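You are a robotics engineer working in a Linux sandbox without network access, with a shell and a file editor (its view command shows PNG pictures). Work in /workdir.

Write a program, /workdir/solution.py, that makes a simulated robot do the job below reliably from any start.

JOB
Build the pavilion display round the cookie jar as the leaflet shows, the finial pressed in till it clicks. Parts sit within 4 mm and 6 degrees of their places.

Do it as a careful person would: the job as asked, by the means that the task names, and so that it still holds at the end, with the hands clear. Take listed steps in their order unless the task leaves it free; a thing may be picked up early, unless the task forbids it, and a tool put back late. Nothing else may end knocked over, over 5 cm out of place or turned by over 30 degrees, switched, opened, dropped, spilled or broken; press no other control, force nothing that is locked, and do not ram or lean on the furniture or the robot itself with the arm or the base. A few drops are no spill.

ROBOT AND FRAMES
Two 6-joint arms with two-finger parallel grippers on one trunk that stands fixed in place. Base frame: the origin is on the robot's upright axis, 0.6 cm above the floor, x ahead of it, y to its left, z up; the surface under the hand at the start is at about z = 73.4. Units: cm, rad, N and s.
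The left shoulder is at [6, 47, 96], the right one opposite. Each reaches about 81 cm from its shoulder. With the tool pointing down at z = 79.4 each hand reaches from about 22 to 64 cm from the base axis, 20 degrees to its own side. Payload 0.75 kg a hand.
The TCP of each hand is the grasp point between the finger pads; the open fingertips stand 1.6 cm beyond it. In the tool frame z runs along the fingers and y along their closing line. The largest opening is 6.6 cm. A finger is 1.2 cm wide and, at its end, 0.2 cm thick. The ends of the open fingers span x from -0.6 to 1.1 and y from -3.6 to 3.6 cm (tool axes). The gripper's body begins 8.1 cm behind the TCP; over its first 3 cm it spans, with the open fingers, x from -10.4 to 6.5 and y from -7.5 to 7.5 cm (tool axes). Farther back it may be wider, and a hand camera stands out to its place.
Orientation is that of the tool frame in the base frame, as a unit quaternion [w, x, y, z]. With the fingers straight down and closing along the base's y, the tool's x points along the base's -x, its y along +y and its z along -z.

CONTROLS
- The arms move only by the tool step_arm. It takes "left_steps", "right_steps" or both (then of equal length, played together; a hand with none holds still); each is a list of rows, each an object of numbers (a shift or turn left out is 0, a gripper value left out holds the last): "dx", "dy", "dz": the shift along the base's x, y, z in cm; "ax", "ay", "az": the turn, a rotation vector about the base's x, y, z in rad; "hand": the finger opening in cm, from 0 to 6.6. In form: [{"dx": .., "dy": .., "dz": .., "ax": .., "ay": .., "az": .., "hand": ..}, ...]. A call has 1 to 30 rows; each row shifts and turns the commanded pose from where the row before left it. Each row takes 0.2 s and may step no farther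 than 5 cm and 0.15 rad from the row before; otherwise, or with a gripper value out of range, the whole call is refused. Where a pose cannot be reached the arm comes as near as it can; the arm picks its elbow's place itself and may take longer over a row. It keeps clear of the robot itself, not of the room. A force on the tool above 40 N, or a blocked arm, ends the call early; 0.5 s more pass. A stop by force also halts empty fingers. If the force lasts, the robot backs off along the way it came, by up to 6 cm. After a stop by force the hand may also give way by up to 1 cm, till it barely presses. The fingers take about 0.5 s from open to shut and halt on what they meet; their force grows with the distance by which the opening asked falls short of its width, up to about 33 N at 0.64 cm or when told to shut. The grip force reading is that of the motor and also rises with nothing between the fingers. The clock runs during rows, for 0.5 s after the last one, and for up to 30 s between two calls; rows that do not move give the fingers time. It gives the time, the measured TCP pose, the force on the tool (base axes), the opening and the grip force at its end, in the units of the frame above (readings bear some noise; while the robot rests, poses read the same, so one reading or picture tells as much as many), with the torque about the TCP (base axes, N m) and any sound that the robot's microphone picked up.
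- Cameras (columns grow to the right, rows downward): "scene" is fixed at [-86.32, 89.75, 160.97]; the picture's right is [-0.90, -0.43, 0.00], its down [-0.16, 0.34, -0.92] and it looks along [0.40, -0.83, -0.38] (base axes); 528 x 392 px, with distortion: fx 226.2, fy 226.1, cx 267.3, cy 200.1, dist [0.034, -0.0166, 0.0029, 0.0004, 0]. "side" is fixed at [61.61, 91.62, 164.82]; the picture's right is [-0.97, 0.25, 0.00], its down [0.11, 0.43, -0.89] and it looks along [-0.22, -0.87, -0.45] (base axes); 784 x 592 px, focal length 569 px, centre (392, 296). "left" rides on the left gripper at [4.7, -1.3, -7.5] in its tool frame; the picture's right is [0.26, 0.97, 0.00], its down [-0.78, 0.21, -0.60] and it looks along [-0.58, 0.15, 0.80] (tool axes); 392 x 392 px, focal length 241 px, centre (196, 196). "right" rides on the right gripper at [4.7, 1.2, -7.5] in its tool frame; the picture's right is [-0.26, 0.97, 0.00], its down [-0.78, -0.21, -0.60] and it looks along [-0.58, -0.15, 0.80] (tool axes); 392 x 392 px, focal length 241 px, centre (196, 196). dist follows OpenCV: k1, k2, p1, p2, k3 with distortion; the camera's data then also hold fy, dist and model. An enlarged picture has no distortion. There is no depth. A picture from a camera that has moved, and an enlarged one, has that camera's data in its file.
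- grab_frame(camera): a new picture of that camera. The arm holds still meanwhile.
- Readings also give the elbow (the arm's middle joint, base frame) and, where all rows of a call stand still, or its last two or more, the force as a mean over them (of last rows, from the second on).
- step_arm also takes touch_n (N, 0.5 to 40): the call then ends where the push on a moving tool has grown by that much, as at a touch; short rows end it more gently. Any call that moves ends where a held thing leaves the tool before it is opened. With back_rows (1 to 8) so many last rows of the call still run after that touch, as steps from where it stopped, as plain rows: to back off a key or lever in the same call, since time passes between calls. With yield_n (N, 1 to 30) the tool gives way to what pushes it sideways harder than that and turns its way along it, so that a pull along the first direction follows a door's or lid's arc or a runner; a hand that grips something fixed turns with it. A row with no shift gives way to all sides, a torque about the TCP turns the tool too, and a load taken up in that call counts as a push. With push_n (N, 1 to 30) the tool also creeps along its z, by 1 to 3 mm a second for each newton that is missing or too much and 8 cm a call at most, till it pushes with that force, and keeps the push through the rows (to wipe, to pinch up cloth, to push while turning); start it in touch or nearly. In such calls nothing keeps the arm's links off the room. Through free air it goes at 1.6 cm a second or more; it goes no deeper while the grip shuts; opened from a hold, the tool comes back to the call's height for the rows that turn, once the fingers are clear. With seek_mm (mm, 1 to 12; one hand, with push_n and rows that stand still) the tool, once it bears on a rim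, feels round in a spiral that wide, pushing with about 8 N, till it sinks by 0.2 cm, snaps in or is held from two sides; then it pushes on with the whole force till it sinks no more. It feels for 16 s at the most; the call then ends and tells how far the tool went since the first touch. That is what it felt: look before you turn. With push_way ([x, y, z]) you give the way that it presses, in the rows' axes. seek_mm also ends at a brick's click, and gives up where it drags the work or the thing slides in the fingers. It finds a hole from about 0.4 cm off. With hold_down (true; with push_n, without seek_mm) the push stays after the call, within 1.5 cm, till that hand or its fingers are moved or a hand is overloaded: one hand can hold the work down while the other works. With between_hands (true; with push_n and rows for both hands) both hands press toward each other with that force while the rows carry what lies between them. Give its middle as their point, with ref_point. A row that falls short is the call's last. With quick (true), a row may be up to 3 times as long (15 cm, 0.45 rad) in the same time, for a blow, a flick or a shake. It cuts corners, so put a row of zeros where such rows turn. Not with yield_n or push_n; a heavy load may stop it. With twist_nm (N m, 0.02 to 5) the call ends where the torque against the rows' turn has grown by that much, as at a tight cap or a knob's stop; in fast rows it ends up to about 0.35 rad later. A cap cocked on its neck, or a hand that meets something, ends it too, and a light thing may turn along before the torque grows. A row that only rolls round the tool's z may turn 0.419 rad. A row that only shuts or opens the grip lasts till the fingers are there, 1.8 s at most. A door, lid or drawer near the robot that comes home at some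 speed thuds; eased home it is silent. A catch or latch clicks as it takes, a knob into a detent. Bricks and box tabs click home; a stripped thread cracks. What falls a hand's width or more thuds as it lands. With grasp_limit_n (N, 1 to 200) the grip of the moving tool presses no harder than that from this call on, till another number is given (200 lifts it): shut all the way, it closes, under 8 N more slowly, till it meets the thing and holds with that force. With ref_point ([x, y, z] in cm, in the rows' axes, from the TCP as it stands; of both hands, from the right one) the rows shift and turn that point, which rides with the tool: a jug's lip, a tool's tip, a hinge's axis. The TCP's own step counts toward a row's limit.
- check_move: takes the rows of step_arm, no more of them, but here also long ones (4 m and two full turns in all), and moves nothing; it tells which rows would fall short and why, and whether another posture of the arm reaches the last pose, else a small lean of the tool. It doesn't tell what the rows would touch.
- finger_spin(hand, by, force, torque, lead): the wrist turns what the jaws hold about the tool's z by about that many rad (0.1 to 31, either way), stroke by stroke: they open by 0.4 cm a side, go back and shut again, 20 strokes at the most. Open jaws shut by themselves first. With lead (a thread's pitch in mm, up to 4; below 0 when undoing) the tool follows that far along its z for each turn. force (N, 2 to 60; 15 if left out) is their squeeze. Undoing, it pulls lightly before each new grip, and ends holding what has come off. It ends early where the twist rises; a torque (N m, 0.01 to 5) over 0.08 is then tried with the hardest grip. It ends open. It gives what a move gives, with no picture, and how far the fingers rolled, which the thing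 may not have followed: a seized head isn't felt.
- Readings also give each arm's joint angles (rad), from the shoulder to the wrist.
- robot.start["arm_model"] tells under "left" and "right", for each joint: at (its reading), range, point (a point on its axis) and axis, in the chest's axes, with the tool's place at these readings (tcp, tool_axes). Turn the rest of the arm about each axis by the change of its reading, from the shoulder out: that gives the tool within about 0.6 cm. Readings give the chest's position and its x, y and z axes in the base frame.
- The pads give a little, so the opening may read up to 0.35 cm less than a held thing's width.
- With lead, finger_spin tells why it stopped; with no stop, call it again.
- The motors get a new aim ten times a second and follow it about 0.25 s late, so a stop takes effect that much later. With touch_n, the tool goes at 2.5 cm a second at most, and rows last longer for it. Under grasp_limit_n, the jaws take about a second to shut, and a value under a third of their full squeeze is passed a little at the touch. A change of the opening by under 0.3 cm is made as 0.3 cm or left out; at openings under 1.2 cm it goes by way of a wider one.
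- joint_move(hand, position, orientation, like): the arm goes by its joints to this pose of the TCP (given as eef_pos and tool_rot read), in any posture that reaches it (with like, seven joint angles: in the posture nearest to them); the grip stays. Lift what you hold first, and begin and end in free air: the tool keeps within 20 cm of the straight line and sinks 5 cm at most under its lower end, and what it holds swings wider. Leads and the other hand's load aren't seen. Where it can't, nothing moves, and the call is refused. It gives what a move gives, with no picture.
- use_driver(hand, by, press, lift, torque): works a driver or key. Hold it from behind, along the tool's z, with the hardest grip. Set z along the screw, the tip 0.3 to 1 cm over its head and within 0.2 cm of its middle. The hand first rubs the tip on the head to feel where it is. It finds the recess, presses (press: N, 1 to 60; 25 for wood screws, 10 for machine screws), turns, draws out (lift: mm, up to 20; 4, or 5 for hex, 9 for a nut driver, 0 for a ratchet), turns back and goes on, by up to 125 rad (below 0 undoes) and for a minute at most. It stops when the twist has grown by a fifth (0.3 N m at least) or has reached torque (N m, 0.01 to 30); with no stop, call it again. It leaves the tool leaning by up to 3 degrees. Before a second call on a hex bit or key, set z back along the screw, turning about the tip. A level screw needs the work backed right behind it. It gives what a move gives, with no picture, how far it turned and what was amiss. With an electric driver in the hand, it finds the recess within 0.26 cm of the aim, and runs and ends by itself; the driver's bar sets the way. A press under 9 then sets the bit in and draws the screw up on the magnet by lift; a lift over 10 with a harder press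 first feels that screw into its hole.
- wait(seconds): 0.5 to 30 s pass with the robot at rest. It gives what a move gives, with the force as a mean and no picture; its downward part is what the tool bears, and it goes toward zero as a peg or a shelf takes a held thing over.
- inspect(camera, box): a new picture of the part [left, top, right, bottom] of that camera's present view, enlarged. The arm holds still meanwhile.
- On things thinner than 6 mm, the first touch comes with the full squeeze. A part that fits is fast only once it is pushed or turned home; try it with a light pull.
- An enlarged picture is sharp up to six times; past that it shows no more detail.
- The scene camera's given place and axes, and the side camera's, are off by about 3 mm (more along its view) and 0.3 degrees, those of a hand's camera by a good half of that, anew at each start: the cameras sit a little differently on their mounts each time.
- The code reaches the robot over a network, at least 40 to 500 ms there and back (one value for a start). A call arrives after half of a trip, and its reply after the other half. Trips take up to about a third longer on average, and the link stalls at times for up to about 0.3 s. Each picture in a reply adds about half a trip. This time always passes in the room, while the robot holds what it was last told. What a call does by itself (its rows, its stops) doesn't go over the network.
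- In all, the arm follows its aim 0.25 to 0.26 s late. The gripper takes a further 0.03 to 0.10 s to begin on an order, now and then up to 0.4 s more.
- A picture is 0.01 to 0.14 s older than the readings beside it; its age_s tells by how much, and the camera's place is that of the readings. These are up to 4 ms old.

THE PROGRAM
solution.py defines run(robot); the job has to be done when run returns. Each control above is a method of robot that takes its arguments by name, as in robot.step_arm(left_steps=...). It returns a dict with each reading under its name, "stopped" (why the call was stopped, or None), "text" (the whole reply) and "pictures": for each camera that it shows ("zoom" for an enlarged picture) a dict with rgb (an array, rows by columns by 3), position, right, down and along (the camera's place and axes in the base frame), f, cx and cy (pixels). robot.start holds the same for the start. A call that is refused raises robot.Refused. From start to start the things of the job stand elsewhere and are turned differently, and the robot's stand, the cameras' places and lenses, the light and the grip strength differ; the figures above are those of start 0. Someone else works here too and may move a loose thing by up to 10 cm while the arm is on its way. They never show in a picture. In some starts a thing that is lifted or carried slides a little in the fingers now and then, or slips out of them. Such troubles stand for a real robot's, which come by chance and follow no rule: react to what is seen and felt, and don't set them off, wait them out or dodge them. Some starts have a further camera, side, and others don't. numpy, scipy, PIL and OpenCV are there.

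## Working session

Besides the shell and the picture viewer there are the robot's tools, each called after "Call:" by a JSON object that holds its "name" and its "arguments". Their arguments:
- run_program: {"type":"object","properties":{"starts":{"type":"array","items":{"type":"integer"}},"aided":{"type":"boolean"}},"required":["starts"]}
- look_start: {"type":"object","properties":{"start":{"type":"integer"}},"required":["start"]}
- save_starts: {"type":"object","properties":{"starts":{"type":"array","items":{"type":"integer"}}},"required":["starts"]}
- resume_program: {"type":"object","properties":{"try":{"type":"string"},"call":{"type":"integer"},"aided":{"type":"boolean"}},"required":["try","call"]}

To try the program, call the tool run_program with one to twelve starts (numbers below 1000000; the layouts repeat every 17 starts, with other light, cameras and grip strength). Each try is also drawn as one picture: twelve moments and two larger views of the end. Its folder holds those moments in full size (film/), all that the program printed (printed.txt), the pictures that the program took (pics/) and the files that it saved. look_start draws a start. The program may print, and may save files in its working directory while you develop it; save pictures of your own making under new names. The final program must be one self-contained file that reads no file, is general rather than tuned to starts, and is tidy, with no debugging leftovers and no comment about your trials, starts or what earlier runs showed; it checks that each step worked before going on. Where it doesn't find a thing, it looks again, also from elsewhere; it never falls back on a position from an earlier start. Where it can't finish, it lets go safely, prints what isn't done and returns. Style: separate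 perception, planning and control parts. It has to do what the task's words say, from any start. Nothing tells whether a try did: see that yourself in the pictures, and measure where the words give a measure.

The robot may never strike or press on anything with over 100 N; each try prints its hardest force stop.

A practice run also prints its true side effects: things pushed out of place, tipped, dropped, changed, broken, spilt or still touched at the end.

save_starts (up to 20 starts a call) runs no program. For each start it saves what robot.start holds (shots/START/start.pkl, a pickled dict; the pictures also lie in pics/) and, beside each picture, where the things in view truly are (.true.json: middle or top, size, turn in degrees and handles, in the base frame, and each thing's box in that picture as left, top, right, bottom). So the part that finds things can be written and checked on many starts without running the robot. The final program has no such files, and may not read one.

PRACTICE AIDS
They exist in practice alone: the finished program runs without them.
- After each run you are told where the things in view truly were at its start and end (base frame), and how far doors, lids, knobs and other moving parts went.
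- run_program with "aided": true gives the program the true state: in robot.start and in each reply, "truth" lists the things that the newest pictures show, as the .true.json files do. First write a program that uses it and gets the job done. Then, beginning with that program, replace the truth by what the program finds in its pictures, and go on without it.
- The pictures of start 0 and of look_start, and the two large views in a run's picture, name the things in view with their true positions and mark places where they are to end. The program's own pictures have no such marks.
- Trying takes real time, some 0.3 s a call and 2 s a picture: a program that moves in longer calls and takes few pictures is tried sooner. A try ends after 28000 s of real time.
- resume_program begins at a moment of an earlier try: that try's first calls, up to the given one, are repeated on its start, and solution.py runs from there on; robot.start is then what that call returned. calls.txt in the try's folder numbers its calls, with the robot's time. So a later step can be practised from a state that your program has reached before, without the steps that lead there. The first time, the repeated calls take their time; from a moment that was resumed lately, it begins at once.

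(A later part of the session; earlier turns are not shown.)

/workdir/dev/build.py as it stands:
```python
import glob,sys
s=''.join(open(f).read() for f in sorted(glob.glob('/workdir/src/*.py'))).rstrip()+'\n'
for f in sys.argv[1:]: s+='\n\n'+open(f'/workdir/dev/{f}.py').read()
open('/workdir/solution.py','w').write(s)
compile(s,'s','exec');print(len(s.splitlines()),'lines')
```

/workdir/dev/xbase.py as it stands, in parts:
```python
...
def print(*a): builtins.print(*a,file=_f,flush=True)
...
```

View /tmp/m.png

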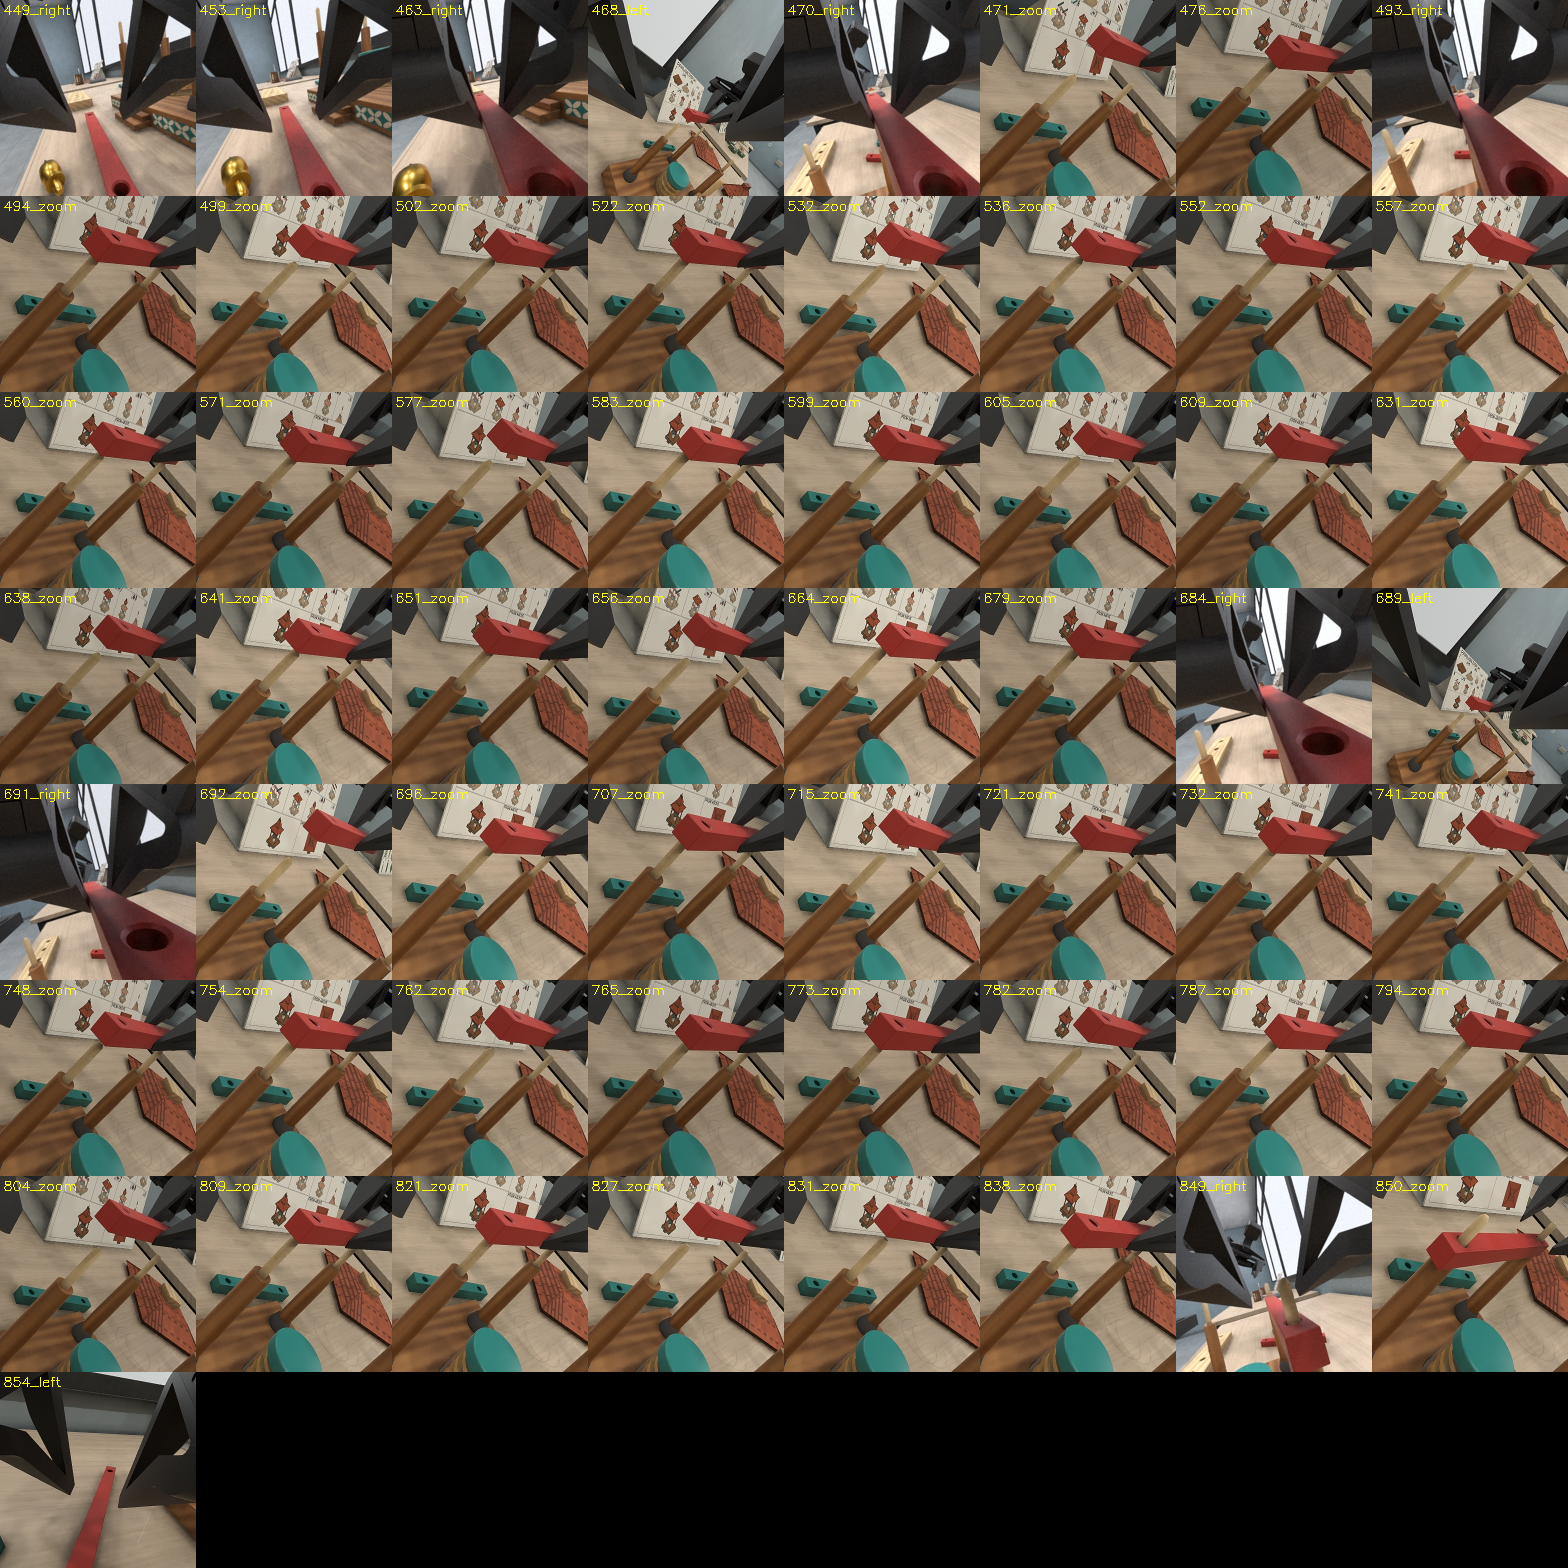

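```bash
cd /workdir; cat src/57_seats.py src/50_space.py; cat src/30_fit.py
```

```text
# =============================================================================
# Planning: how parts sit in their seats, and where to look from
# =============================================================================


def far_first(world, seats):
    places = (world.plinth.world @ seats)[:, :3, 3]
    return seats[np.argsort(-np.min([norm(places - hand.shoulder) for hand in world.hands], 0))]


def seated(world, part):
    return part.parent is world.plinth and part.seat is not None


def loose(world, kind):
    return [part for part in world.of_kind(kind) if part.known and not seated(world, part)]


def filled(world, seat):
    return any(seated(world, part) and norm((part.seat - seat)[:3, 3]) < 0.5 for part in world.parts)


def bearers(world, move):
    kind = BEARERS.get(move.part.kind)
    return [part for part in world.riders(move.base) if seated(world, part) and part.kind is kind]


def destination(world, move):
    """Where a move's part goes, given how far the parts that take it are off their own seats."""
    T, under = move.base.world @ move.place, bearers(world, move)
    if not under:
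        return T
    mates = apply(T, move.part.kind.mates)
    takers = [min(under, key=lambda part: norm(part.middle - mate)) for mate in mates]
    offs = np.array([apply(part.world @ inverse(move.base.world @ part.seat), mate) - mate
                     for part, mate in zip(takers, mates)])
    arms = mates - mates.mean(0)
    return twisted(T, np.r_[offs.mean(0), np.cross(arms, offs).sum(0) * UP / max((arms ** 2).sum(), 1)])


def misfit(world, move):
    """How far each mate of a move's part is from its place."""
    return apply(move.part.world, move.part.kind.mates) - apply(destination(world, move), move.part.kind.mates)


def fits(world, move):
    """Whether a move's part lies at its destination."""
    T = destination(world, move)
    off = twist_to(T, move.part.kind.nearest_copy(move.part.world, T))
    return norm(off[:2]) < 0.7 and abs(off[2]) < 0.35 and norm(off[3:]) < max(0.08, 0.3 / move.part.kind.radius)


def holding(world, move, height):
    """The pose of the tool that holds a move's part at a height over its destination."""
    return shifted(destination(world, move), height * UP) @ inverse(move.part.local)


def entry_depth(world, move):
    return 0 if move.base is world.table else move.part.kind.lead


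def hover_heights(world, move):
    """Heights over its seat at which a part clears all on the base, and the seat alone."""
    kind = move.part.kind
    above_all = world.shape_of(move.base).high[2] + 1 - apply(move.place, kind.corners)[:, 2].min()
    heights = np.arange(kind.lead + HOVER, max(above_all, kind.lead + HOVER) + 0.5)
    reachable = in_range(move.hand, move.hand.posture(np.array([holding(world, move, h) for h in heights])))
    return max(heights[reachable], default=heights[0]), heights[0]


def scene_of(world, move):
    """Points round a move's part, its destination and what takes it there."""
    kind, T = move.part.kind, destination(world, move)
    near = np.vstack([part.skin for part in bearers(world, move) or [move.base]])
    near = near[cKDTree(apply(T, kind.mates)).query(near)[0] < 7]
    return np.vstack([apply(move.part.world, kind.corners), apply(T, kind.corners), near])


def watching_postures(world, move):
    """Yields postures for the free arm from which it sees a move's part go in, the best first."""
    hand, kind, T = move.hand, move.part.kind, destination(world, move)
    tool = T @ inverse(move.part.local)
    postures = hand.posture(np.array([tool, hand.tool.world, withdrawn(tool, standoff(kind))]))
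    busy = [body for q in postures if np.isfinite(q).all() for body in arm_bodies(hand.shoulder, q, move.opening)]
    mouths = np.repeat(kind.mates + kind.lead * UP, 12 // len(kind.mates), 0)
    points = apply(T, np.vstack([some(kind.skin, 24), mouths]))
    for distance, elevation in ((28, 0.35), (36, 0.55), (45, 0.75)):
        posture = viewpoint(world, world.other(hand), points, distance, elevation, 4, busy,
                            [move.part, *bearers(world, move)], heading(tool[:3, 1]))
        if posture is not None:
            yield posture


# Stretches of the table that each hand looks over: a spot, and how steeply the camera looks down on it.
BEATS = {"right": [((42, -30), 1.35), ((42, -58), 1.35), ((86, -52), 0.75), ((84, -28), 0.75),
                   ((62, -40), 1.35), ((62, -14), 1.35), ((38, -5), 1.35)],
         "left": [((45, -15), 1.0), ((40, 5), 1.35), ((62, 8), 1.35), ((62, 28), 1.35), ((38, 28), 1.35)]}


def lookout(world, hand, spot, elevation=1.35):
    """A posture, above all that may stand on the table, from which a hand's camera sees a spot on it; or None."""
    busy = arm_bodies(world.other(hand).shoulder, PARKED, WIDEST)
    return viewpoint(world, hand, np.r_[spot[:2], world.level + 1][None], 45, elevation, TALLEST, busy)


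def search_spots(world, part):
    """Spots on the table at which to look for a lost thing, the likeliest first, each with the nearer hand."""
    spots = grid(np.arange(-72, 40, 22), (28, 50, 72), [0])[:, [1, 0, 2]]
    if part.hint is not None:
        hint = part.hint * (1, 1, 0)
        spots = [hint, *(hint + 12 * rot_z(around(4)) @ X), *spots[np.argsort(norm(spots - hint))]]
    return [(min(world.hands, key=lambda hand: norm(spot - hand.shoulder)), spot) for spot in spots]


# =============================================================================
# Planning: postures, clearances, routes and viewpoints
# =============================================================================

PARKED = np.array([0, -0.65, 2.0, 0, 1.6, 0])
LOWEST_JOINTS = np.array([-1.9, -1.2, 0.58, -2.6, 0.3, -2.85])
HIGHEST_JOINTS = np.array([1.9, 1.195, 2.8, 2.6, 2.1, 2.85])
JOINT_RESERVE = np.array([0.5, 0.025, 0.2, 0.4, 0.08, 0.17])
TRAVEL_GAP, ARM_GAP, TALLEST = 2.5, 3.5, 32
SIDESTEPS = np.vstack([np.zeros(3), *(rot_z(around(8)) @ step for step in ((1.5, 0, 3), (4, 0, 2)))])


def in_range(hand, q, reserve=0):
    """Whether postures keep within the joints' working range, widened by a share of their reserve."""
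    readings, spare = q - hand.offsets, reserve * JOINT_RESERVE
    return ((readings > LOWEST_JOINTS - spare) & (readings < HIGHEST_JOINTS + spare)).all(-1)


def strain(hand, q):
    """How awkward postures are: infinite out of reach, near a limit or near a straight wrist."""
    _, lift, elbow, forearm, pitch, roll = np.moveaxis(q, -1, 0)
    cost = ((beyond(1.15, elbow) / 0.35) ** 2 + (beyond(elbow, 2.4) / 0.3) ** 2 + (beyond(lift, 1.05) / 0.1) ** 2
            + (beyond(0.7, pitch) / 0.3) ** 2 + (beyond(pitch, 1.85) / 0.2) ** 2
            + 0.15 * forearm ** 2 + 0.1 * roll ** 2)
    return np.where(in_range(hand, q), cost, np.inf)


def cheapest(costs, surcharge, most):
    """The index of the least cost once a slow surcharge is added, or None; it tries at most so many."""
    best, least = None, np.inf
    for k in np.argsort(costs)[:most]:
        if costs[k] >= least:
            break
        total = costs[k] + surcharge(k)
        if total < least:
            best, least = k, total
    return best


class Room:
    """The table and the bodies, each (shape, pose), that an arm has to keep clear of."""

    def __init__(self, level, things, arm=()):
        self.level = level
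        self.clouds = [(apply(T, shape.skin), extra) for bodies, extra in ((things, 0), (arm, ARM_GAP))
                       for shape, T in bodies]
        self.lows = np.array([points.min(0) - extra for points, extra in self.clouds]).reshape(-1, 3)
        self.highs = np.array([points.max(0) + extra for points, extra in self.clouds]).reshape(-1, 3)

    def gap(self, bodies, most=TRAVEL_GAP):
        """The least distance of these bodies from the room, capped at most."""
        lowest = min(apply(T, shape.corners)[:, 2].min() for shape, T in bodies)
        return self.gap_to_things(bodies, min(most, lowest - self.level))

    def gap_to_things(self, bodies, most):
        for shape, T in bodies:
            corners = apply(T, shape.corners)
            near = ((self.lows < corners.max(0) + most) & (self.highs > corners.min(0) - most)).all(1)
            for points, extra in itertools.compress(self.clouds, near):
                most = shape.gap((points - T[:3, 3]) @ T[:3, :3], most + extra) - extra
        return most


def straight(hand, q, shift):
    """Joints that carry the tool along a line from the posture q, drawn in or tilted where they must be."""
    T = shifted(forward(hand.shoulder, q), np.linspace(0 * shift, shift, int(norm(shift) / 1.5) + 2))
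    wrist = withdrawn(T, HAND_LENGTH)[:, :3, 3] - hand.shoulder
    path = backward(hand.shoulder, shifted(T, -unit(wrist) * beyond(norm(wrist), max(58.5, norm(wrist[0])))[:, None]))
    path[:, 4] = np.minimum(path[:, 4], max(q[4], HIGHEST_JOINTS[4] + hand.offsets[4]))
    return path


def route(world, hand, goal):
    """A clear path of joints up, across and down to the goal, as low as may be; None if there is none."""
    load = world.held_by(hand)
    room = Room(world.level, world.things([load]), world.other(hand).bodies())

    def bodies(q):
        arm = arm_bodies(hand.shoulder, q, hand.opening)
        return arm + ([(load.kind, arm[0][1] @ load.local)] if load else [])

    def clear(path, needed):
        return in_range(hand, path, 1).all() and all(room.gap(bodies(q)) >= needed for q in some(path, len(path)))

    def rise(path, height):
        lowest = min(apply(T, shape.corners)[:, 2].min() for shape, T in bodies(path[-1]))
        return np.vstack([path, straight(hand, path[-1], beyond(world.level + height, lowest) * UP)[1:]])

    def way_out(q):
        """A short step aside, or none, from where the arm can rise straight up."""
        steps = [straight(hand, q, shift) for shift in SIDESTEPS]
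        margins = np.minimum((1.0, 0.6, least), room.gap(bodies(q)) - 0.2)
        return next((step for margin in margins for step in steps if clear(rise(step, 20)[1:], margin)), steps[0])

    least = min(room.gap(bodies(q), 0.45) for q in (hand.joints, goal)) - 0.2
    out, back = way_out(hand.joints), way_out(goal)
    unseen = [apply(part.kind.rests[0], world.shape_of(part).corners)[:, 2].max() for part in world.riders(None)]
    for by in ([], [PARKED]):
        for height in np.arange(max([5 if load else 12] + [top + TRAVEL_GAP for top in unseen]), 46, 4):
            up, down = rise(out, height), rise(back, height)[::-1]
            stops = [up[-1], *by, down[0]]
            across = np.vstack([np.linspace(a, b, int(np.abs(b - a) @ (30, 30, 22, 10, 12, 6)) + 2)
                                for a, b in zip(stops, stops[1:])])
            if clear(across[2:-2], 0.9 * TRAVEL_GAP) and clear(np.vstack([up, down]), least):
                return np.vstack([up, across, down])
    return None


def viewpoint(world, hand, points, distance, elevation, floor, busy, subjects=(), across=None):
    """A posture from which a hand's camera has a clear view of points on the subjects, or None.

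    It stays above the floor and clear of the busy arm's bodies and, where it can, looks aslant to the heading across.
    """
    tries = grid(around(24), elevation + np.array([-0.15, 0, 0.2, 0.45]),
                 distance * np.array([0.8, 1, 1.25, 1.6, 2.0]), around(8))
    eyes = pose(points.mean(0), rot_z(tries[:, 0]) @ rot_y(np.pi / 2 + tries[:, 1]) @ rot_z(tries[:, 3]))
    eyes = withdrawn(eyes, tries[:, 2])
    tools = eyes @ inverse(hand.camera.local @ pose(R=rot_x(0.33)))
    q = backward(hand.shoulder, tools)
    costs = (0.4 * strain(hand, q) + 3 * np.abs(tries[:, 1] - elevation) + 2.5 * np.abs(np.log(tries[:, 2] / distance))
             + 0.15 * np.nan_to_num(norm(q - hand.joints)))
    lowest = (tools[:, 2, :3] @ np.vstack([GRIPPER.corners, loft((1.6, 1, 3.6))]).T).min(1) + tools[:, 2, 3]
    costs[lowest < world.level + floor] = np.inf
    if across is not None:
        costs += 3 * (np.abs(np.cos(tries[:, 0] - across)) - 0.75) ** 2
    room, blockers = Room(world.level, world.things(), busy), world.things(subjects) + list(busy)

    def surcharge(k):
        if room.gap(arm_bodies(hand.shoulder, q[k], WIDEST), 3) < 3:
            return np.inf
        return 5 * hidden_by(blockers, points, eyes[k, :3, 3], 0).mean()

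    best = cheapest(costs, surcharge, 300)
    return None if best is None else q[best]


# =============================================================================
# Perception: fitting outlines to the edges in a picture, in the camera's frame
# =============================================================================

TABLE_RGB = np.array([200.0, 180.0, 160.0])
# Middle and spread of each material's (log red/green, log green/blue), once balanced on the table.
CHROMA = {"table": ((0.11, 0.12), (0.04, 0.045)),
          "wood": ((0.38, 0.42), (0.12, 0.15)),
          "pale": ((0.14, 0.34), (0.07, 0.1)),
          "tile": ((0.66, 0.24), (0.17, 0.12)),
          "ridge": ((0.66, 0.2), (0.19, 0.14)),
          "red": ((0.95, 0.02), (0.28, 0.10)),
          "teal": ((-0.80, 0.02), (0.35, 0.10)),
          "gold": ((0.28, 1.10), (0.18, 0.42)),
          "paper": ((0.0, -0.01), (0.04, 0.05))}
DARK = ("dark", "hole")
EYE = np.zeros(3)


def chroma(rgb):
    logs = np.log(rgb + 4.0)
    return logs[..., :2] - logs[..., 1:]


def likeness(rgb, material):
    """From 0 to 1, how well balanced colours match a material."""
    if material in DARK:
        return 1 / (1 + (rgb.max(-1) / 105) ** 6)
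    middle, width = CHROMA[material]
    match = 1 / (1 + ((((chroma(rgb) - middle) / width) ** 2).sum(-1) / 3.5) ** 3)
    return match * (rgb.min(-1) > 170) if material == "paper" else match


def balance(pixels):
    """The gains that give the table, the commonest pale surface among the pixels, its usual colour."""
    pixels = pixels[pixels.sum(1) > 250].astype(float)
    tints, middle = chroma(pixels), 1.3 * chroma(TABLE_RGB)
    for radius in (0.1, 0.07, 0.05, 0.05):
        table = norm(tints - middle) <= max(radius, np.percentile(norm(tints - middle), 10))
        middle = np.median(tints[table], 0)
    return TABLE_RGB / np.median(pixels[table], 0)


class Picture:
    """A colour-balanced picture from a hand's camera. Its frame is (right, down, along)."""

    def __init__(self, data, hand, gain):
        self.rgb = (data["rgb"] * gain).astype(np.float32)
        self.hand, self.readings, self.f = hand, hand.readings, data["f"]
        self.centre = np.array([data["cx"], data["cy"]]) - 0.5
        self.size = np.array(self.rgb.shape[1::-1])

    def project(self, points):
        return self.f * points[..., :2] / np.maximum(points[..., 2:], 1e-3) + self.centre

    def rays(self, pixels):
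        return np.c_[(pixels - self.centre) / self.f, np.ones(len(pixels))]

    def contains(self, pixels, margin=0):
        return ((pixels >= margin) & (pixels <= self.size - 1 - margin)).all(-1)

    def sample(self, pixels, blur):
        pixels = np.clip(pixels, -10, 2000).astype(np.float32)
        return cv2.remap(cv2.GaussianBlur(self.rgb, (0, 0), blur), pixels[..., 0], pixels[..., 1],
                         cv2.INTER_CUBIC, borderMode=cv2.BORDER_REPLICATE).clip(0)


class Scan:
    """Short lines across a shape's expected outline, and the edges found on them."""

    HALF, PEAKS = 32, 4

    def __init__(self, picture, shape, T, others):
        self.picture = picture
        spacing = max(6 * norm(apply(T, shape.middle)) / picture.f, shape.radius / 40)
        spacing = min(spacing, shape.radius / 7)
        points, tangents, normals, materials, runs = shape.outline(inverse(T)[:3, 3], spacing)
        points, tangents, normals = apply(T, points), tangents @ T[:3, :3].T, normals @ T[:3, :3].T
        keep = picture.contains(picture.project(points), 5) & (points[:, 2] > 2)
        keep[keep] = ~hidden_by(others, points[keep] - 0.25 * unit(points[keep]), EYE, 0.03)
        for material in set(materials[keep]):
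            rows = keep & (materials == material)
            keep[rows] = ~hidden_by(others + [(shape, T)], 4 * points[rows], EYE, -0.01, material)
        self.points, self.materials, self.runs = points[keep], materials[keep], runs[keep]
        self.pixels, self.scale = picture.project(self.points), picture.f / self.points[:, 2]
        across = np.cross(tangents[keep], self.points)
        across *= (np.sign((across * normals[keep]).sum(1)) / (norm(across[:, :2]) + 1e-9))[:, None]
        self.normals = across[:, :2]
        self.jacobian = np.c_[across, np.cross(self.points - T[:3, 3], across)] * self.scale[:, None]

    def measure(self, cov):
        """Scores edges along each line, as far out as the covariance lets the outline lie."""
        self.sigma = np.sqrt(((self.jacobian @ cov) * self.jacobian).sum(1))
        self.step = float(np.clip(2.6 * np.percentile(self.sigma, 80) / (self.HALF - 5), 0.8, 6))
        offsets = np.arange(-self.HALF, self.HALF + 1) * self.step
        lines = self.pixels[:, None] + offsets[:, None] * self.normals[:, None]
        along = self.normals[:, None, ::-1] * (-1.6, 1.6)
        rgb = self.picture.sample(np.concatenate([lines - along, lines, lines + along]), 0.35 + 0.35 * self.step)
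        rgb = rgb.reshape(3, *lines.shape[:2], 3).mean(0)
        slope = norm(np.roll(rgb, -1, 1) - np.roll(rgb, 1, 1))
        inner = (np.roll(rgb, 2, 1) + np.roll(rgb, 3, 1)) / 2
        outer = (np.roll(rgb, -2, 1) + np.roll(rgb, -3, 1)) / 2
        brighter = np.log((outer.sum(-1) + 30) / (inner.sum(-1) + 30))
        contrast = np.hypot(norm(chroma(outer) - chroma(inner)) / 0.12, brighter / 0.3)
        match = np.empty_like(slope)
        for material in set(self.materials):
            rows = self.materials == material
            inside, outside = likeness(inner[rows], material), likeness(outer[rows], material)
            if material in DARK:
                outside = np.clip(1.15 - brighter[rows] / 0.4, 0, 1.15)
            match[rows] = inside * (1 - 0.8 * outside)
        before, after = np.roll(slope, 1, 1), np.roll(slope, -1, 1)
        sharp = slope / cv2.dilate(slope + 1e-6, np.ones((1, 7), np.uint8))
        score = match * contrast ** 2 / (1 + contrast ** 2) * sharp ** 2
        score *= (slope >= before) & (slope > after) & self.picture.contains(lines, 2)
        score[:, :4] = score[:, -4:] = 0
        self.profile = score.astype(np.float32)
        exact = offsets + self.step * (after - before) / np.maximum(2 * (2 * slope - before - after), 1e-6)
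        best = np.argsort(-score, 1)[:, :self.PEAKS]
        self.scores = np.take_along_axis(score, best, 1)
        self.offsets = np.take_along_axis(exact, best, 1) * (self.scores > 0)
        self.noise = np.hypot(0.7 * self.step, 0.025 * self.scale)
        bias = np.hypot(0.2 * self.step, 0.01 * self.scale)
        self.variance = self.noise ** 2 / 4 + np.bincount(self.runs)[self.runs] * bias ** 2

    def nearness(self, twists, width):
        """For each twist of the shape, how well each line's edges agree with it."""
        moved = (twists @ self.jacobian.T)[..., None]
        return self.scores * np.exp(-0.5 * ((self.offsets - moved) / width[:, None]) ** 2)


class Fit:
    """Moves a shape, within a prior covariance, till its outline lies on the picture's edges.

    It gives the pose, and what the picture alone says about a twist from it, as an information matrix
    and a pull. sought: the number of outline points looked for. support: the share of them that was
    found. strength: how clear their edges are. holes: the evidence for the shape's holes, or, from near, against.
    """

    CLUTTER, FEWEST = 0.06, 12
    # The ridge stands out little from the tiles, so a miss on its outline counts only for this much.
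    FAINT = 0.4

    def __init__(self, picture, shape, start, cov, others):
        self.shape, self.pose = shape, start
        self.prior, self.moved = np.linalg.inv(cov), np.zeros(6)
        for starts in (30, 10, 4, 1, 1):
            self.scan = Scan(picture, shape, self.pose, others)
            self.sought = len(self.scan.points)
            if self.sought < self.FEWEST:
                self.support = self.strength = self.holes = 0.0
                return
            self.scan.measure(cov)
            change = self._solve(cov, starts)
            self.pose = twisted(self.pose, change)
            self.moved = twist_to(start, self.pose)
            if np.abs(self.scan.jacobian @ change).max() < 2.5 and self.scan.step < 1:
                break
            cov = 9 * np.linalg.inv(self.information + 9 * self.prior) + 0.02 * cov
        self.pull = self.prior @ self.moved

    @property
    def merit(self):
        """Ranks rival fits of one thing. Holes count most, as they tell which way round it lies."""
        return (self.support - 0.6) * self.sought + 3 * self.holes if self.support else -np.inf

    def _solve(self, cov, starts):
        scan, J = self.scan, self.scan.jacobian
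        x = np.vstack([np.zeros(6), self._guesses(cov, starts - 1)])
        for slack in (0.3, 0.2, 0.13, 0.08, 0.05, 0.03, 0.01, 0, 0, 0):
            width = np.hypot(scan.noise, slack * scan.sigma)
            near = scan.nearness(x, width)
            near /= self.CLUTTER + near.sum(-1, keepdims=True)
            near /= (scan.variance + width ** 2 - scan.noise ** 2)[:, None]
            information = (J.T * near.sum(-1)[:, None]) @ J
            pull = (near * scan.offsets).sum(-1) @ J - self.prior @ self.moved
            x = np.linalg.solve(information + self.prior, pull[..., None])[..., 0]
        near = scan.nearness(x, scan.noise).sum(-1)
        evidence = np.log1p(near / self.CLUTTER)
        best = np.argmax(evidence.sum(1) - self._cost(x))
        self.hits = np.minimum(near[best] / (2 * self.CLUTTER), 1)
        misses = (1 - self.hits) * np.where(scan.materials == "ridge", self.FAINT, 1)
        self.support, self.strength = self.hits.sum() / (self.hits + misses).sum(), evidence[best].mean()
        self.holes = (self.hits - np.clip((scan.scale - 6) / 16, 0, 0.5))[scan.materials == "hole"].sum()
        self.information = information[best]
        return x[best]

    def _guesses(self, cov, count):
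        """The most promising of many random twists."""
        scan = self.scan
        draws = np.random.default_rng(0).standard_normal((60 * count, 6))
        draws = draws * np.linspace(0.3, 1.3, len(draws))[:, None] @ np.linalg.cholesky(cov).T
        width = 2 * int(np.clip(np.median(scan.sigma) / scan.step / 4, 1, 3)) + 1
        wide = np.log1p(cv2.dilate(scan.profile, np.ones((1, width), np.uint8)) / self.CLUTTER)
        columns = np.clip(np.rint(draws @ scan.jacobian.T / scan.step) + Scan.HALF, 0, 2 * Scan.HALF)
        worth = cv2.blur(wide, (width, 1))[np.arange(len(wide)), columns.astype(int)].sum(1)
        return draws[np.argsort(self._cost(draws) - worth)[:count]]

    def _cost(self, changes):
        total = changes + self.moved
        return 1.5 * ((total @ self.prior) * total).sum(1)
```

```bash
cd /workdir; cat dev/log.py dev/s1.py dev/rp.py dev/t30.py dev/skim.sh dev/seg.sh
```

```text
import pickle,time,traceback,os,zlib,base64
np.set_printoptions(precision=2,suppress=True,linewidth=200)
class D:
    n=0;t=0;cap=5500;out=None;truth=[];fits=[];pics={};snaps={};stop=None;B=None;verbose=False;setbacks=0;maxset=8;t0=time.time();state=None;recs=[]
def L(*a): print(f'[{D.n}]',*a,file=D.out,flush=True)
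class Halt(BaseException): pass
def nm(p): return 'table' if not isinstance(p,Part) else p.kind.name.replace('post holder','holder').replace('cookie ','').split()[0][:6]+(str(D.B.world.of_kind(p.kind).index(p)) if len(D.B.world.of_kind(p.kind))>1 else '')
def snap():
    w=D.B.world;fr=list(w.rows);H=D.B.handler
    return dict(cov=w.cov.copy(),frames=[{k:(('F',fr.index(v)) if isinstance(v,Frame) else v) for k,v in f.__dict__.items() if k!='kind'} for f in fr],
      arms=[{k:v for k,v in a.__dict__.items() if k not in('robot','world','hand')} for a in H.arms.values()],gains=[H.vision.gains.get(h) for h in w.hands],brink=w.brink)
def restore(B,s):
    w=B.world;fr=list(w.rows);w.cov=s['cov'].copy();w.brink=s.get("brink",np.zeros((1,3)));B.handler.vision.mounted=set(w.hands)
    for f,d in zip(fr,s['frames']): f.__dict__.update({k:(fr[v[1]] if isinstance(v,tuple) and len(v)==2 and isinstance(v[0],str) else v) for k,v in d.items()})
    for a,d in zip(B.handler.arms.values(),s['arms']): a.__dict__.update(d)
    for h,g in zip(w.hands,s['gains']):
        if g is not None: B.handler.vision.gains[h]=g;B.handler.vision.samples[h]=[0]*9
class Tap:
    def __init__(s,r): s.r=r;s.start=r.start;s.Refused=r.Refused
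    def __getattr__(s,k):
        def f(**kw):
            D.n+=1
            if time.time()-D.t0>D.cap: raise Halt
            try: r=getattr(s.r,k)(**kw)
            except s.Refused as e: L('REFUSED',k,e);raise
            D.t=r.get('time_s',D.t)
            if k in('grab_frame','inspect'): D.truth=r.get('truth') or [];D.data=list(r['pictures'].values())[0]
            ex=[l for l in r['text'].splitlines() if any(x in l.lower() for x in('sound','reach','stop','click','thud','heard'))]
            if ex or r['stopped']: L('!!',k,r['stopped'],ex)
            return r
        return f
def flush_pics():
    for n,(pic,fits) in D.pics.items():
        s=2 if pic.size[0]<500 else 1
        im=cv2.resize(pic.rgb.clip(0,255).astype(np.uint8)[...,::-1],None,fx=s,fy=s,interpolation=cv2.INTER_CUBIC)
        for f in fits:
            if f.sought>=f.FEWEST:
                for p,k in zip(f.scan.pixels,f.hits): cv2.circle(im,tuple(np.rint(((p+.5)*s-.5)*8).astype(int).tolist()),12,(0,255,0) if k>.5 else (255,0,255),-1,cv2.LINE_AA,3)
        cv2.imwrite(f'f{n:04d}.jpg',cv2.resize(im,(640,640),interpolation=cv2.INTER_AREA),[1,80])
    D.pics={}
def wrap(c,name,before=None,after=None):
    o=getattr(c,name)
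    def f(s,*a,**k):
        b=before(s,*a,**k) if before else None
        r=o(s,*a,**k)
        if after: after(s,r,b,*a,**k)
        return r
    setattr(c,name,f)
def _pic(s,r,b,data,hand,gain):
    if np.ndim(gain):
        if len(D.pics)>8: keep=dict(list(D.pics.items())[-3:]);flush_pics();D.pics=keep
        s.n=D.n;s.truth=D.truth;D.pics[D.n]=(s,[]);D.snaps[D.n]=dict(snap(),hand=hand.name,cam={k:data[k] for k in('f','cx','cy')},truth=D.truth)
wrap(Picture,'__init__',after=_pic)
wrap(Fit,'__init__',after=lambda s,*a:D.fits.append(s))
def tru(p,pic):
    c=[t for t in pic.truth if t['name'].replace('pavilion ','')==p.kind.name]
    if not c: return ''
    t=min(c,key=lambda t:norm(t['centre']-p.middle));e=p.middle-t['centre']
    return f"({e[0]:.1f},{e[1]:.1f},{e[2]:.1f})"
def _tr(s,r,b,p,pic):
    F=[f for f in D.fits if f.sought>=Fit.FEWEST]
    if F:
        f=max(F,key=lambda f:f.support);D.pics.get(pic.n,(0,[]))[1].append(f);d=twist_to(b,inverse(pic.hand.camera.world)@p.world)
        D.recs.append(f"{'' if D.last==pic.n else f'#{pic.n}{pic.hand.name[0]} '}{nm(p)}{'=' if r else '?' if r is None else '!'}{f.support*100:.0f}{'w'*(len(F)>1)}"+(f"/{norm(d[:3]):.2f}{tru(p,pic)}" if r and (norm(d[:3])>.15 or p.parent in[h.tool for h in s.world.hands]) else ''));D.last=pic.n
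D.last=0
wrap(Vision,'track',lambda s,p,pic:(D.fits.clear(),inverse(pic.hand.camera.world)@p.world)[1],_tr)
def _sp(s,r,b,p,pic):
    F=[f for f in D.fits if f.sought>=Fit.FEWEST]
    if F:
        f=max([f for f in F if f.scan.picture is F[-1].scan.picture],key=lambda f:f.merit);D.pics.get(f.scan.picture.n,(0,[]))[1].append(f)
        D.recs.append(f"#{pic.n}{'SPOT' if r else 'nospot'}:{nm(p)}{f.support*100:.0f}/{f.sought}"+(tru(p,pic) if r else ''))
wrap(Vision,'spot',lambda *a:D.fits.clear(),_sp)
def _fl(*a,**k):
    if D.recs: L('  see',' '.join(D.recs));D.recs=[];D.last=0
for _n in('review','watch'): wrap(Vision,_n,after=_fl)
def lean(T): return angle_between(T[:3,2],-UP)
def _mv(tag):
    def f(s,m,*a):
        D.snaps[D.n]={**D.snaps.get(D.n,{}),'resume':snap()}
        L(tag,nm(m.part),m.hand.name,f'cost {m.cost:.1f} lean {lean(m.part.world@m.grasp):.2f}>{lean(m.base.world@m.place@m.grasp):.2f} open {m.opening:.1f} at',m.part.middle,'to',nm(m.base),m.place[:3,3],f't={D.t:.0f} real={time.time()-D.t0:.0f} cpu={time.process_time():.0f}')
        if tag=='PICK' and D.stop and D.stop(m): raise Halt
    return f
wrap(Handler,'take',_mv('PICK'),lambda s,r,b,m:L('  held',m.hand.opening));wrap(Handler,'seat',_mv('SET'));wrap(Handler,'lay_down',_mv('LAY'));wrap(Handler,'abandon',_mv('ABANDON'))
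wrap(Arm,'anchor',lambda s:L('  anchor',s.hand.name,np.degrees(s.command-s.hand.readings)))
wrap(Handler,'insert',after=lambda s,r,b,m,w,a:r or L('  RETRY',nm(m.part)))
wrap(World,'lose',lambda s,p:(_fl(),L('  LOSE',nm(p))))
wrap(Handler,'measure',after=lambda s,r,b,m,w:L('  misfit',*misfit(s.world,m),'inhand',twist_to(pose(),m.part.local@m.grasp)))
def _lg(s,r,b,m,w):
    _fl();L('  DONE',twist_to(m.place,m.part.local))
wrap(Handler,'let_go',lambda s,m,w:L('  letgo',*misfit(s.world,m)),_lg)
wrap(Handler,'draw',lambda s,k:L('DRAW',nm(k.part),k.hand.name,k.part.middle,k.shift,f'lean {lean(k.part.world@k.tools[0]):.2f}'))
wrap(Handler,'search',lambda s,p,*a:L('SEARCH',nm(p),p.hint))
wrap(Handler,'survey',after=lambda s,*a:L('SURVEYED',f'{s.world.level:.2f}',[np.degrees(h.offsets).round(1) for h in s.world.hands],'lost',[nm(p) for p in s.world.parts if not p.known]))
wrap(Arm,'glide',lambda s,*a,**k:D.n,lambda s,r,b,T,*a,**k:L('    glide',f'{r:.2f}',D.n-b,(s.hand.tool.world-T)[:3,3],s.force))
wrap(Arm,'settle',lambda s,*a:D.n,lambda s,r,b,T,P,*a:D.n>b and L('    settle',r,D.n-b,(apply(s.hand.tool.world,P)-apply(T,P))[0]))
wrap(Arm,'press',lambda s,d:setattr(D,'press',(s,s.hand.tool.world,[])),lambda s,r,b,d:(L('  press',r,s.hand.opening,*D.press[2]),setattr(D,'press',None)))
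D.press=None
def _rp(s,*a):
    if D.press:
        e=(D.press[1]-s.hand.tool.world)[:3,3];D.press[2].append(f"{e[2]:.2f}/{norm(e[:2]):.1f}:{s.force[2]:.0f}");_st(s,0,0,D.press[1])
wrap(Arm,'_ramp',after=_rp);wrap(Handler,'press_home',_mv('PRESS'))
def _st(s,r,b,T):
    e=twist_to(T,s.hand.tool.world);print(f'[{D.n}]',s.hand.name[0],T[:3,3],e[:3],np.degrees(e[3:]),np.degrees(s.command-s.hand.readings),s.force,f'{np.degrees(s.droop):.3f}',file=D.steps)
wrap(Arm,'step_to',after=_st)
def _sb(s,*a):
    Exception.__init__(s,*a);_fl();L('SETBACK',*a);D.setbacks+=1
    if D.setbacks>D.maxset: raise Halt
Setback.__init__=_sb
wrap(Builder,'__init__',after=lambda s,*a:(setattr(D,'B',s),D.state and restore(s,D.state)))
_run=run
def run(robot):
    D.out=open('out.txt','w');D.steps=open('steps.txt','w');D.t0=time.time();tap=Tap(robot)
    if D.state: tap.start={**D.start,**{k:v for k,v in robot.start.items() if k!='pictures'}};Builder.take_stock=lambda s:True
    try: _run(tap)
    except Halt: L('HALT')
    except Exception: L(traceback.format_exc());print('crash')
    L('BELIEF',[(nm(p),p.middle.round(2).tolist()) for p in D.B.world.parts])
    _fl();flush_pics();L(f'END t={D.t:.0f} real={time.time()-D.t0:.0f} cpu={time.process_time():.0f}');D.out.close();D.steps.close()
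    for s in D.snaps.values():
        if 'cov' in s: s['cov']=s['cov'].astype(np.float32)
    st={k:v for k,v in tap.start.items() if k!='pictures'};st['pictures']={h:{**tap.start['pictures'][h],'rgb':tap.start['pictures'][h]['rgb']*0} for h in('left','right')}
    open('snaps.pkz','wb').write(zlib.compress(pickle.dumps(dict(start=st,snaps=D.snaps)),1))
D.maxset=16
from lib import *
import zlib,copy
KIT_NEW=KIT;KIT_OLD=KIT[:5]+(JAR,)+KIT[5:-2]+KIT[-1:]
class Run:
    def __init__(s,name):
        s.dir=f'/workdir/runs/{name}';d=pickle.loads(zlib.decompress(open(s.dir+'/snaps.pkz','rb').read()));s.start,s.snaps=d['start'],d['snaps']
        fs=sorted([f for f in glob.glob(s.dir+'/pics/*.png') if not os.path.basename(f).startswith('000')],key=lambda f:int(os.path.basename(f).split('_')[0]))
        ns=sorted(n for n,v in s.snaps.items() if 'hand' in v);s.files=dict(zip(ns,fs[len(fs)-len(ns):]))
    def world(s,n,resume=False):
        import lib
        lib.KIT=KIT_OLD if s.dir.split('/')[-1]<'019' else KIT_NEW
        w=new_world(s.start);lib.KIT=KIT_NEW;sn=s.snaps[n];sn=sn['resume'] if resume or 'cov' not in sn else sn;fr=list(w.rows);w.cov=sn['cov'].astype(float);w.cov+=1e-7*np.eye(len(w.cov))
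        for f,d in zip(fr,sn['frames']): f.__dict__.update({k:(fr[v[1]] if isinstance(v,tuple) and len(v)==2 and isinstance(v[0],str) else v) for k,v in d.items()})
        return w
    def pic(s,n,w=None):
        w=w or s.world(n);sn=s.snaps[n];i=int(sn['hand']=='right')
        return w,Picture(dict(sn['cam'],rgb=cv2.imread(s.files[n])[...,::-1]),w.hands[i],sn['gains'][i])
from rp import *
RR={}
import glob,re,json,numpy as np,collections,os
rows=[]
for d in sorted(glob.glob('../runs/0[12][0-9]_start*')):
    if int(d.split('/')[-1][:3])<int(sys.argv[1]): continue
    L=open(d+'/out.txt').read().split('\n')
    cur=None
    for l in L:
        m=re.match(r'\[(\d+)\]\s+(\w+)\s*(.*)',l)
        if not m: continue
        n,w,r=int(m[1]),m[2],m[3]
        if w=='SET':
            cur=dict(run=d.split('/')[-1],kind=re.sub(r'\d','',r.split()[0]),hand=r.split()[1],re=0,n=None,ok=False,lean=float(re.search(r'>([\d.]+)',r)[1]));rows.append(cur)
        elif cur is None: continue
        elif w=='misfit' and cur['n'] is None: cur['n']=n
        elif w=='RETRY': cur['re']+=1
        elif w=='letgo': cur['ok']=True;cur=None
for c in rows:
    c['cos']=None
    if c['n'] is None: continue
    if c['run'] not in RR: RR.clear();RR[c['run']]=Run(c['run'])
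    R=RR[c['run']]
    if c['n'] not in R.snaps: continue
    w=R.world(c['n']);h=w.hands[c['hand']=='right'];T=h.tool.world
    v=T[:3,3]-w.other(h).camera.world[:3,3];c['dist']=np.linalg.norm(v);c['el']=-np.arcsin(v[2]/c['dist']);v[2]=0;v/=np.linalg.norm(v)
    c['cos']=abs(v@T[:3,1])
for k in('jar','post','long','short','wide','steep','finial'):
    print(k,end=': ')
    for lo,hi in((0,.25),(.25,.5),(.5,.75),(.75,.92),(.92,1.01)):
        s=[c for c in rows if c['kind']==k and c['cos'] is not None and lo<=c['cos']<hi]
        print(f"[{lo}] {len(s)} fail1={sum(c['re']>0 for c in s)} fail3={sum(c['re']>2 for c in s)}",end=' | ')
    print()
for c in rows:
    if c['re']>1 and c['cos'] is not None: print(c['run'],c['n'],c['kind'],c['hand'],c['re'],c['ok'],f"lean {c['lean']} cos {c['cos']:.2f} d {c['dist']:.0f} el {c['el']:.2f}")
for d in $(ls -d /workdir/runs/$1_start* | sort -V); do echo "== $(basename $d) $(grep -E 'END' $d/out.txt)"; grep -E "SETBACK|SEARCH|HALT|!!|Error|RETRY|ABANDON|REFUSED" $d/out.txt | grep -v "heard: snap" | sed -E 's/ +/ /g' | cut -c1-110 | tr '\n' ';'; echo; done
awk -v a=$2 -v b=$3 '{n=substr($1,2)+0; if(n>=a&&n<=b)print}' /workdir/runs/$1/out.txt | sed -E 's/ +/ /g; s/\[ /[/g; s/ (post|jar|long|short)[0-3]?=(9[0-9]|100|8[0-9])( |$)/ /g; s/ (post|jar|long|short)[0-3]?=(9[0-9]|100|8[0-9])( |$)/ /g' | cut -c1-${4:-220}
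```

```bash
cd /workdir/dev; cp ../solution.py ../old/final_025.py; python build.py log s1; python - <<'EOF'
import secrets
o=[]
for m in (3,3,4,10,12,13,14,15,7,16,9):
    o.append(secrets.randbelow(50000)*17+m)
print(o)
EOF
```

```text
2517 lines
[564233, 84136, 694454, 3988, 801562, 157212, 428074, 794646, 811655, 537386, 553580]
```

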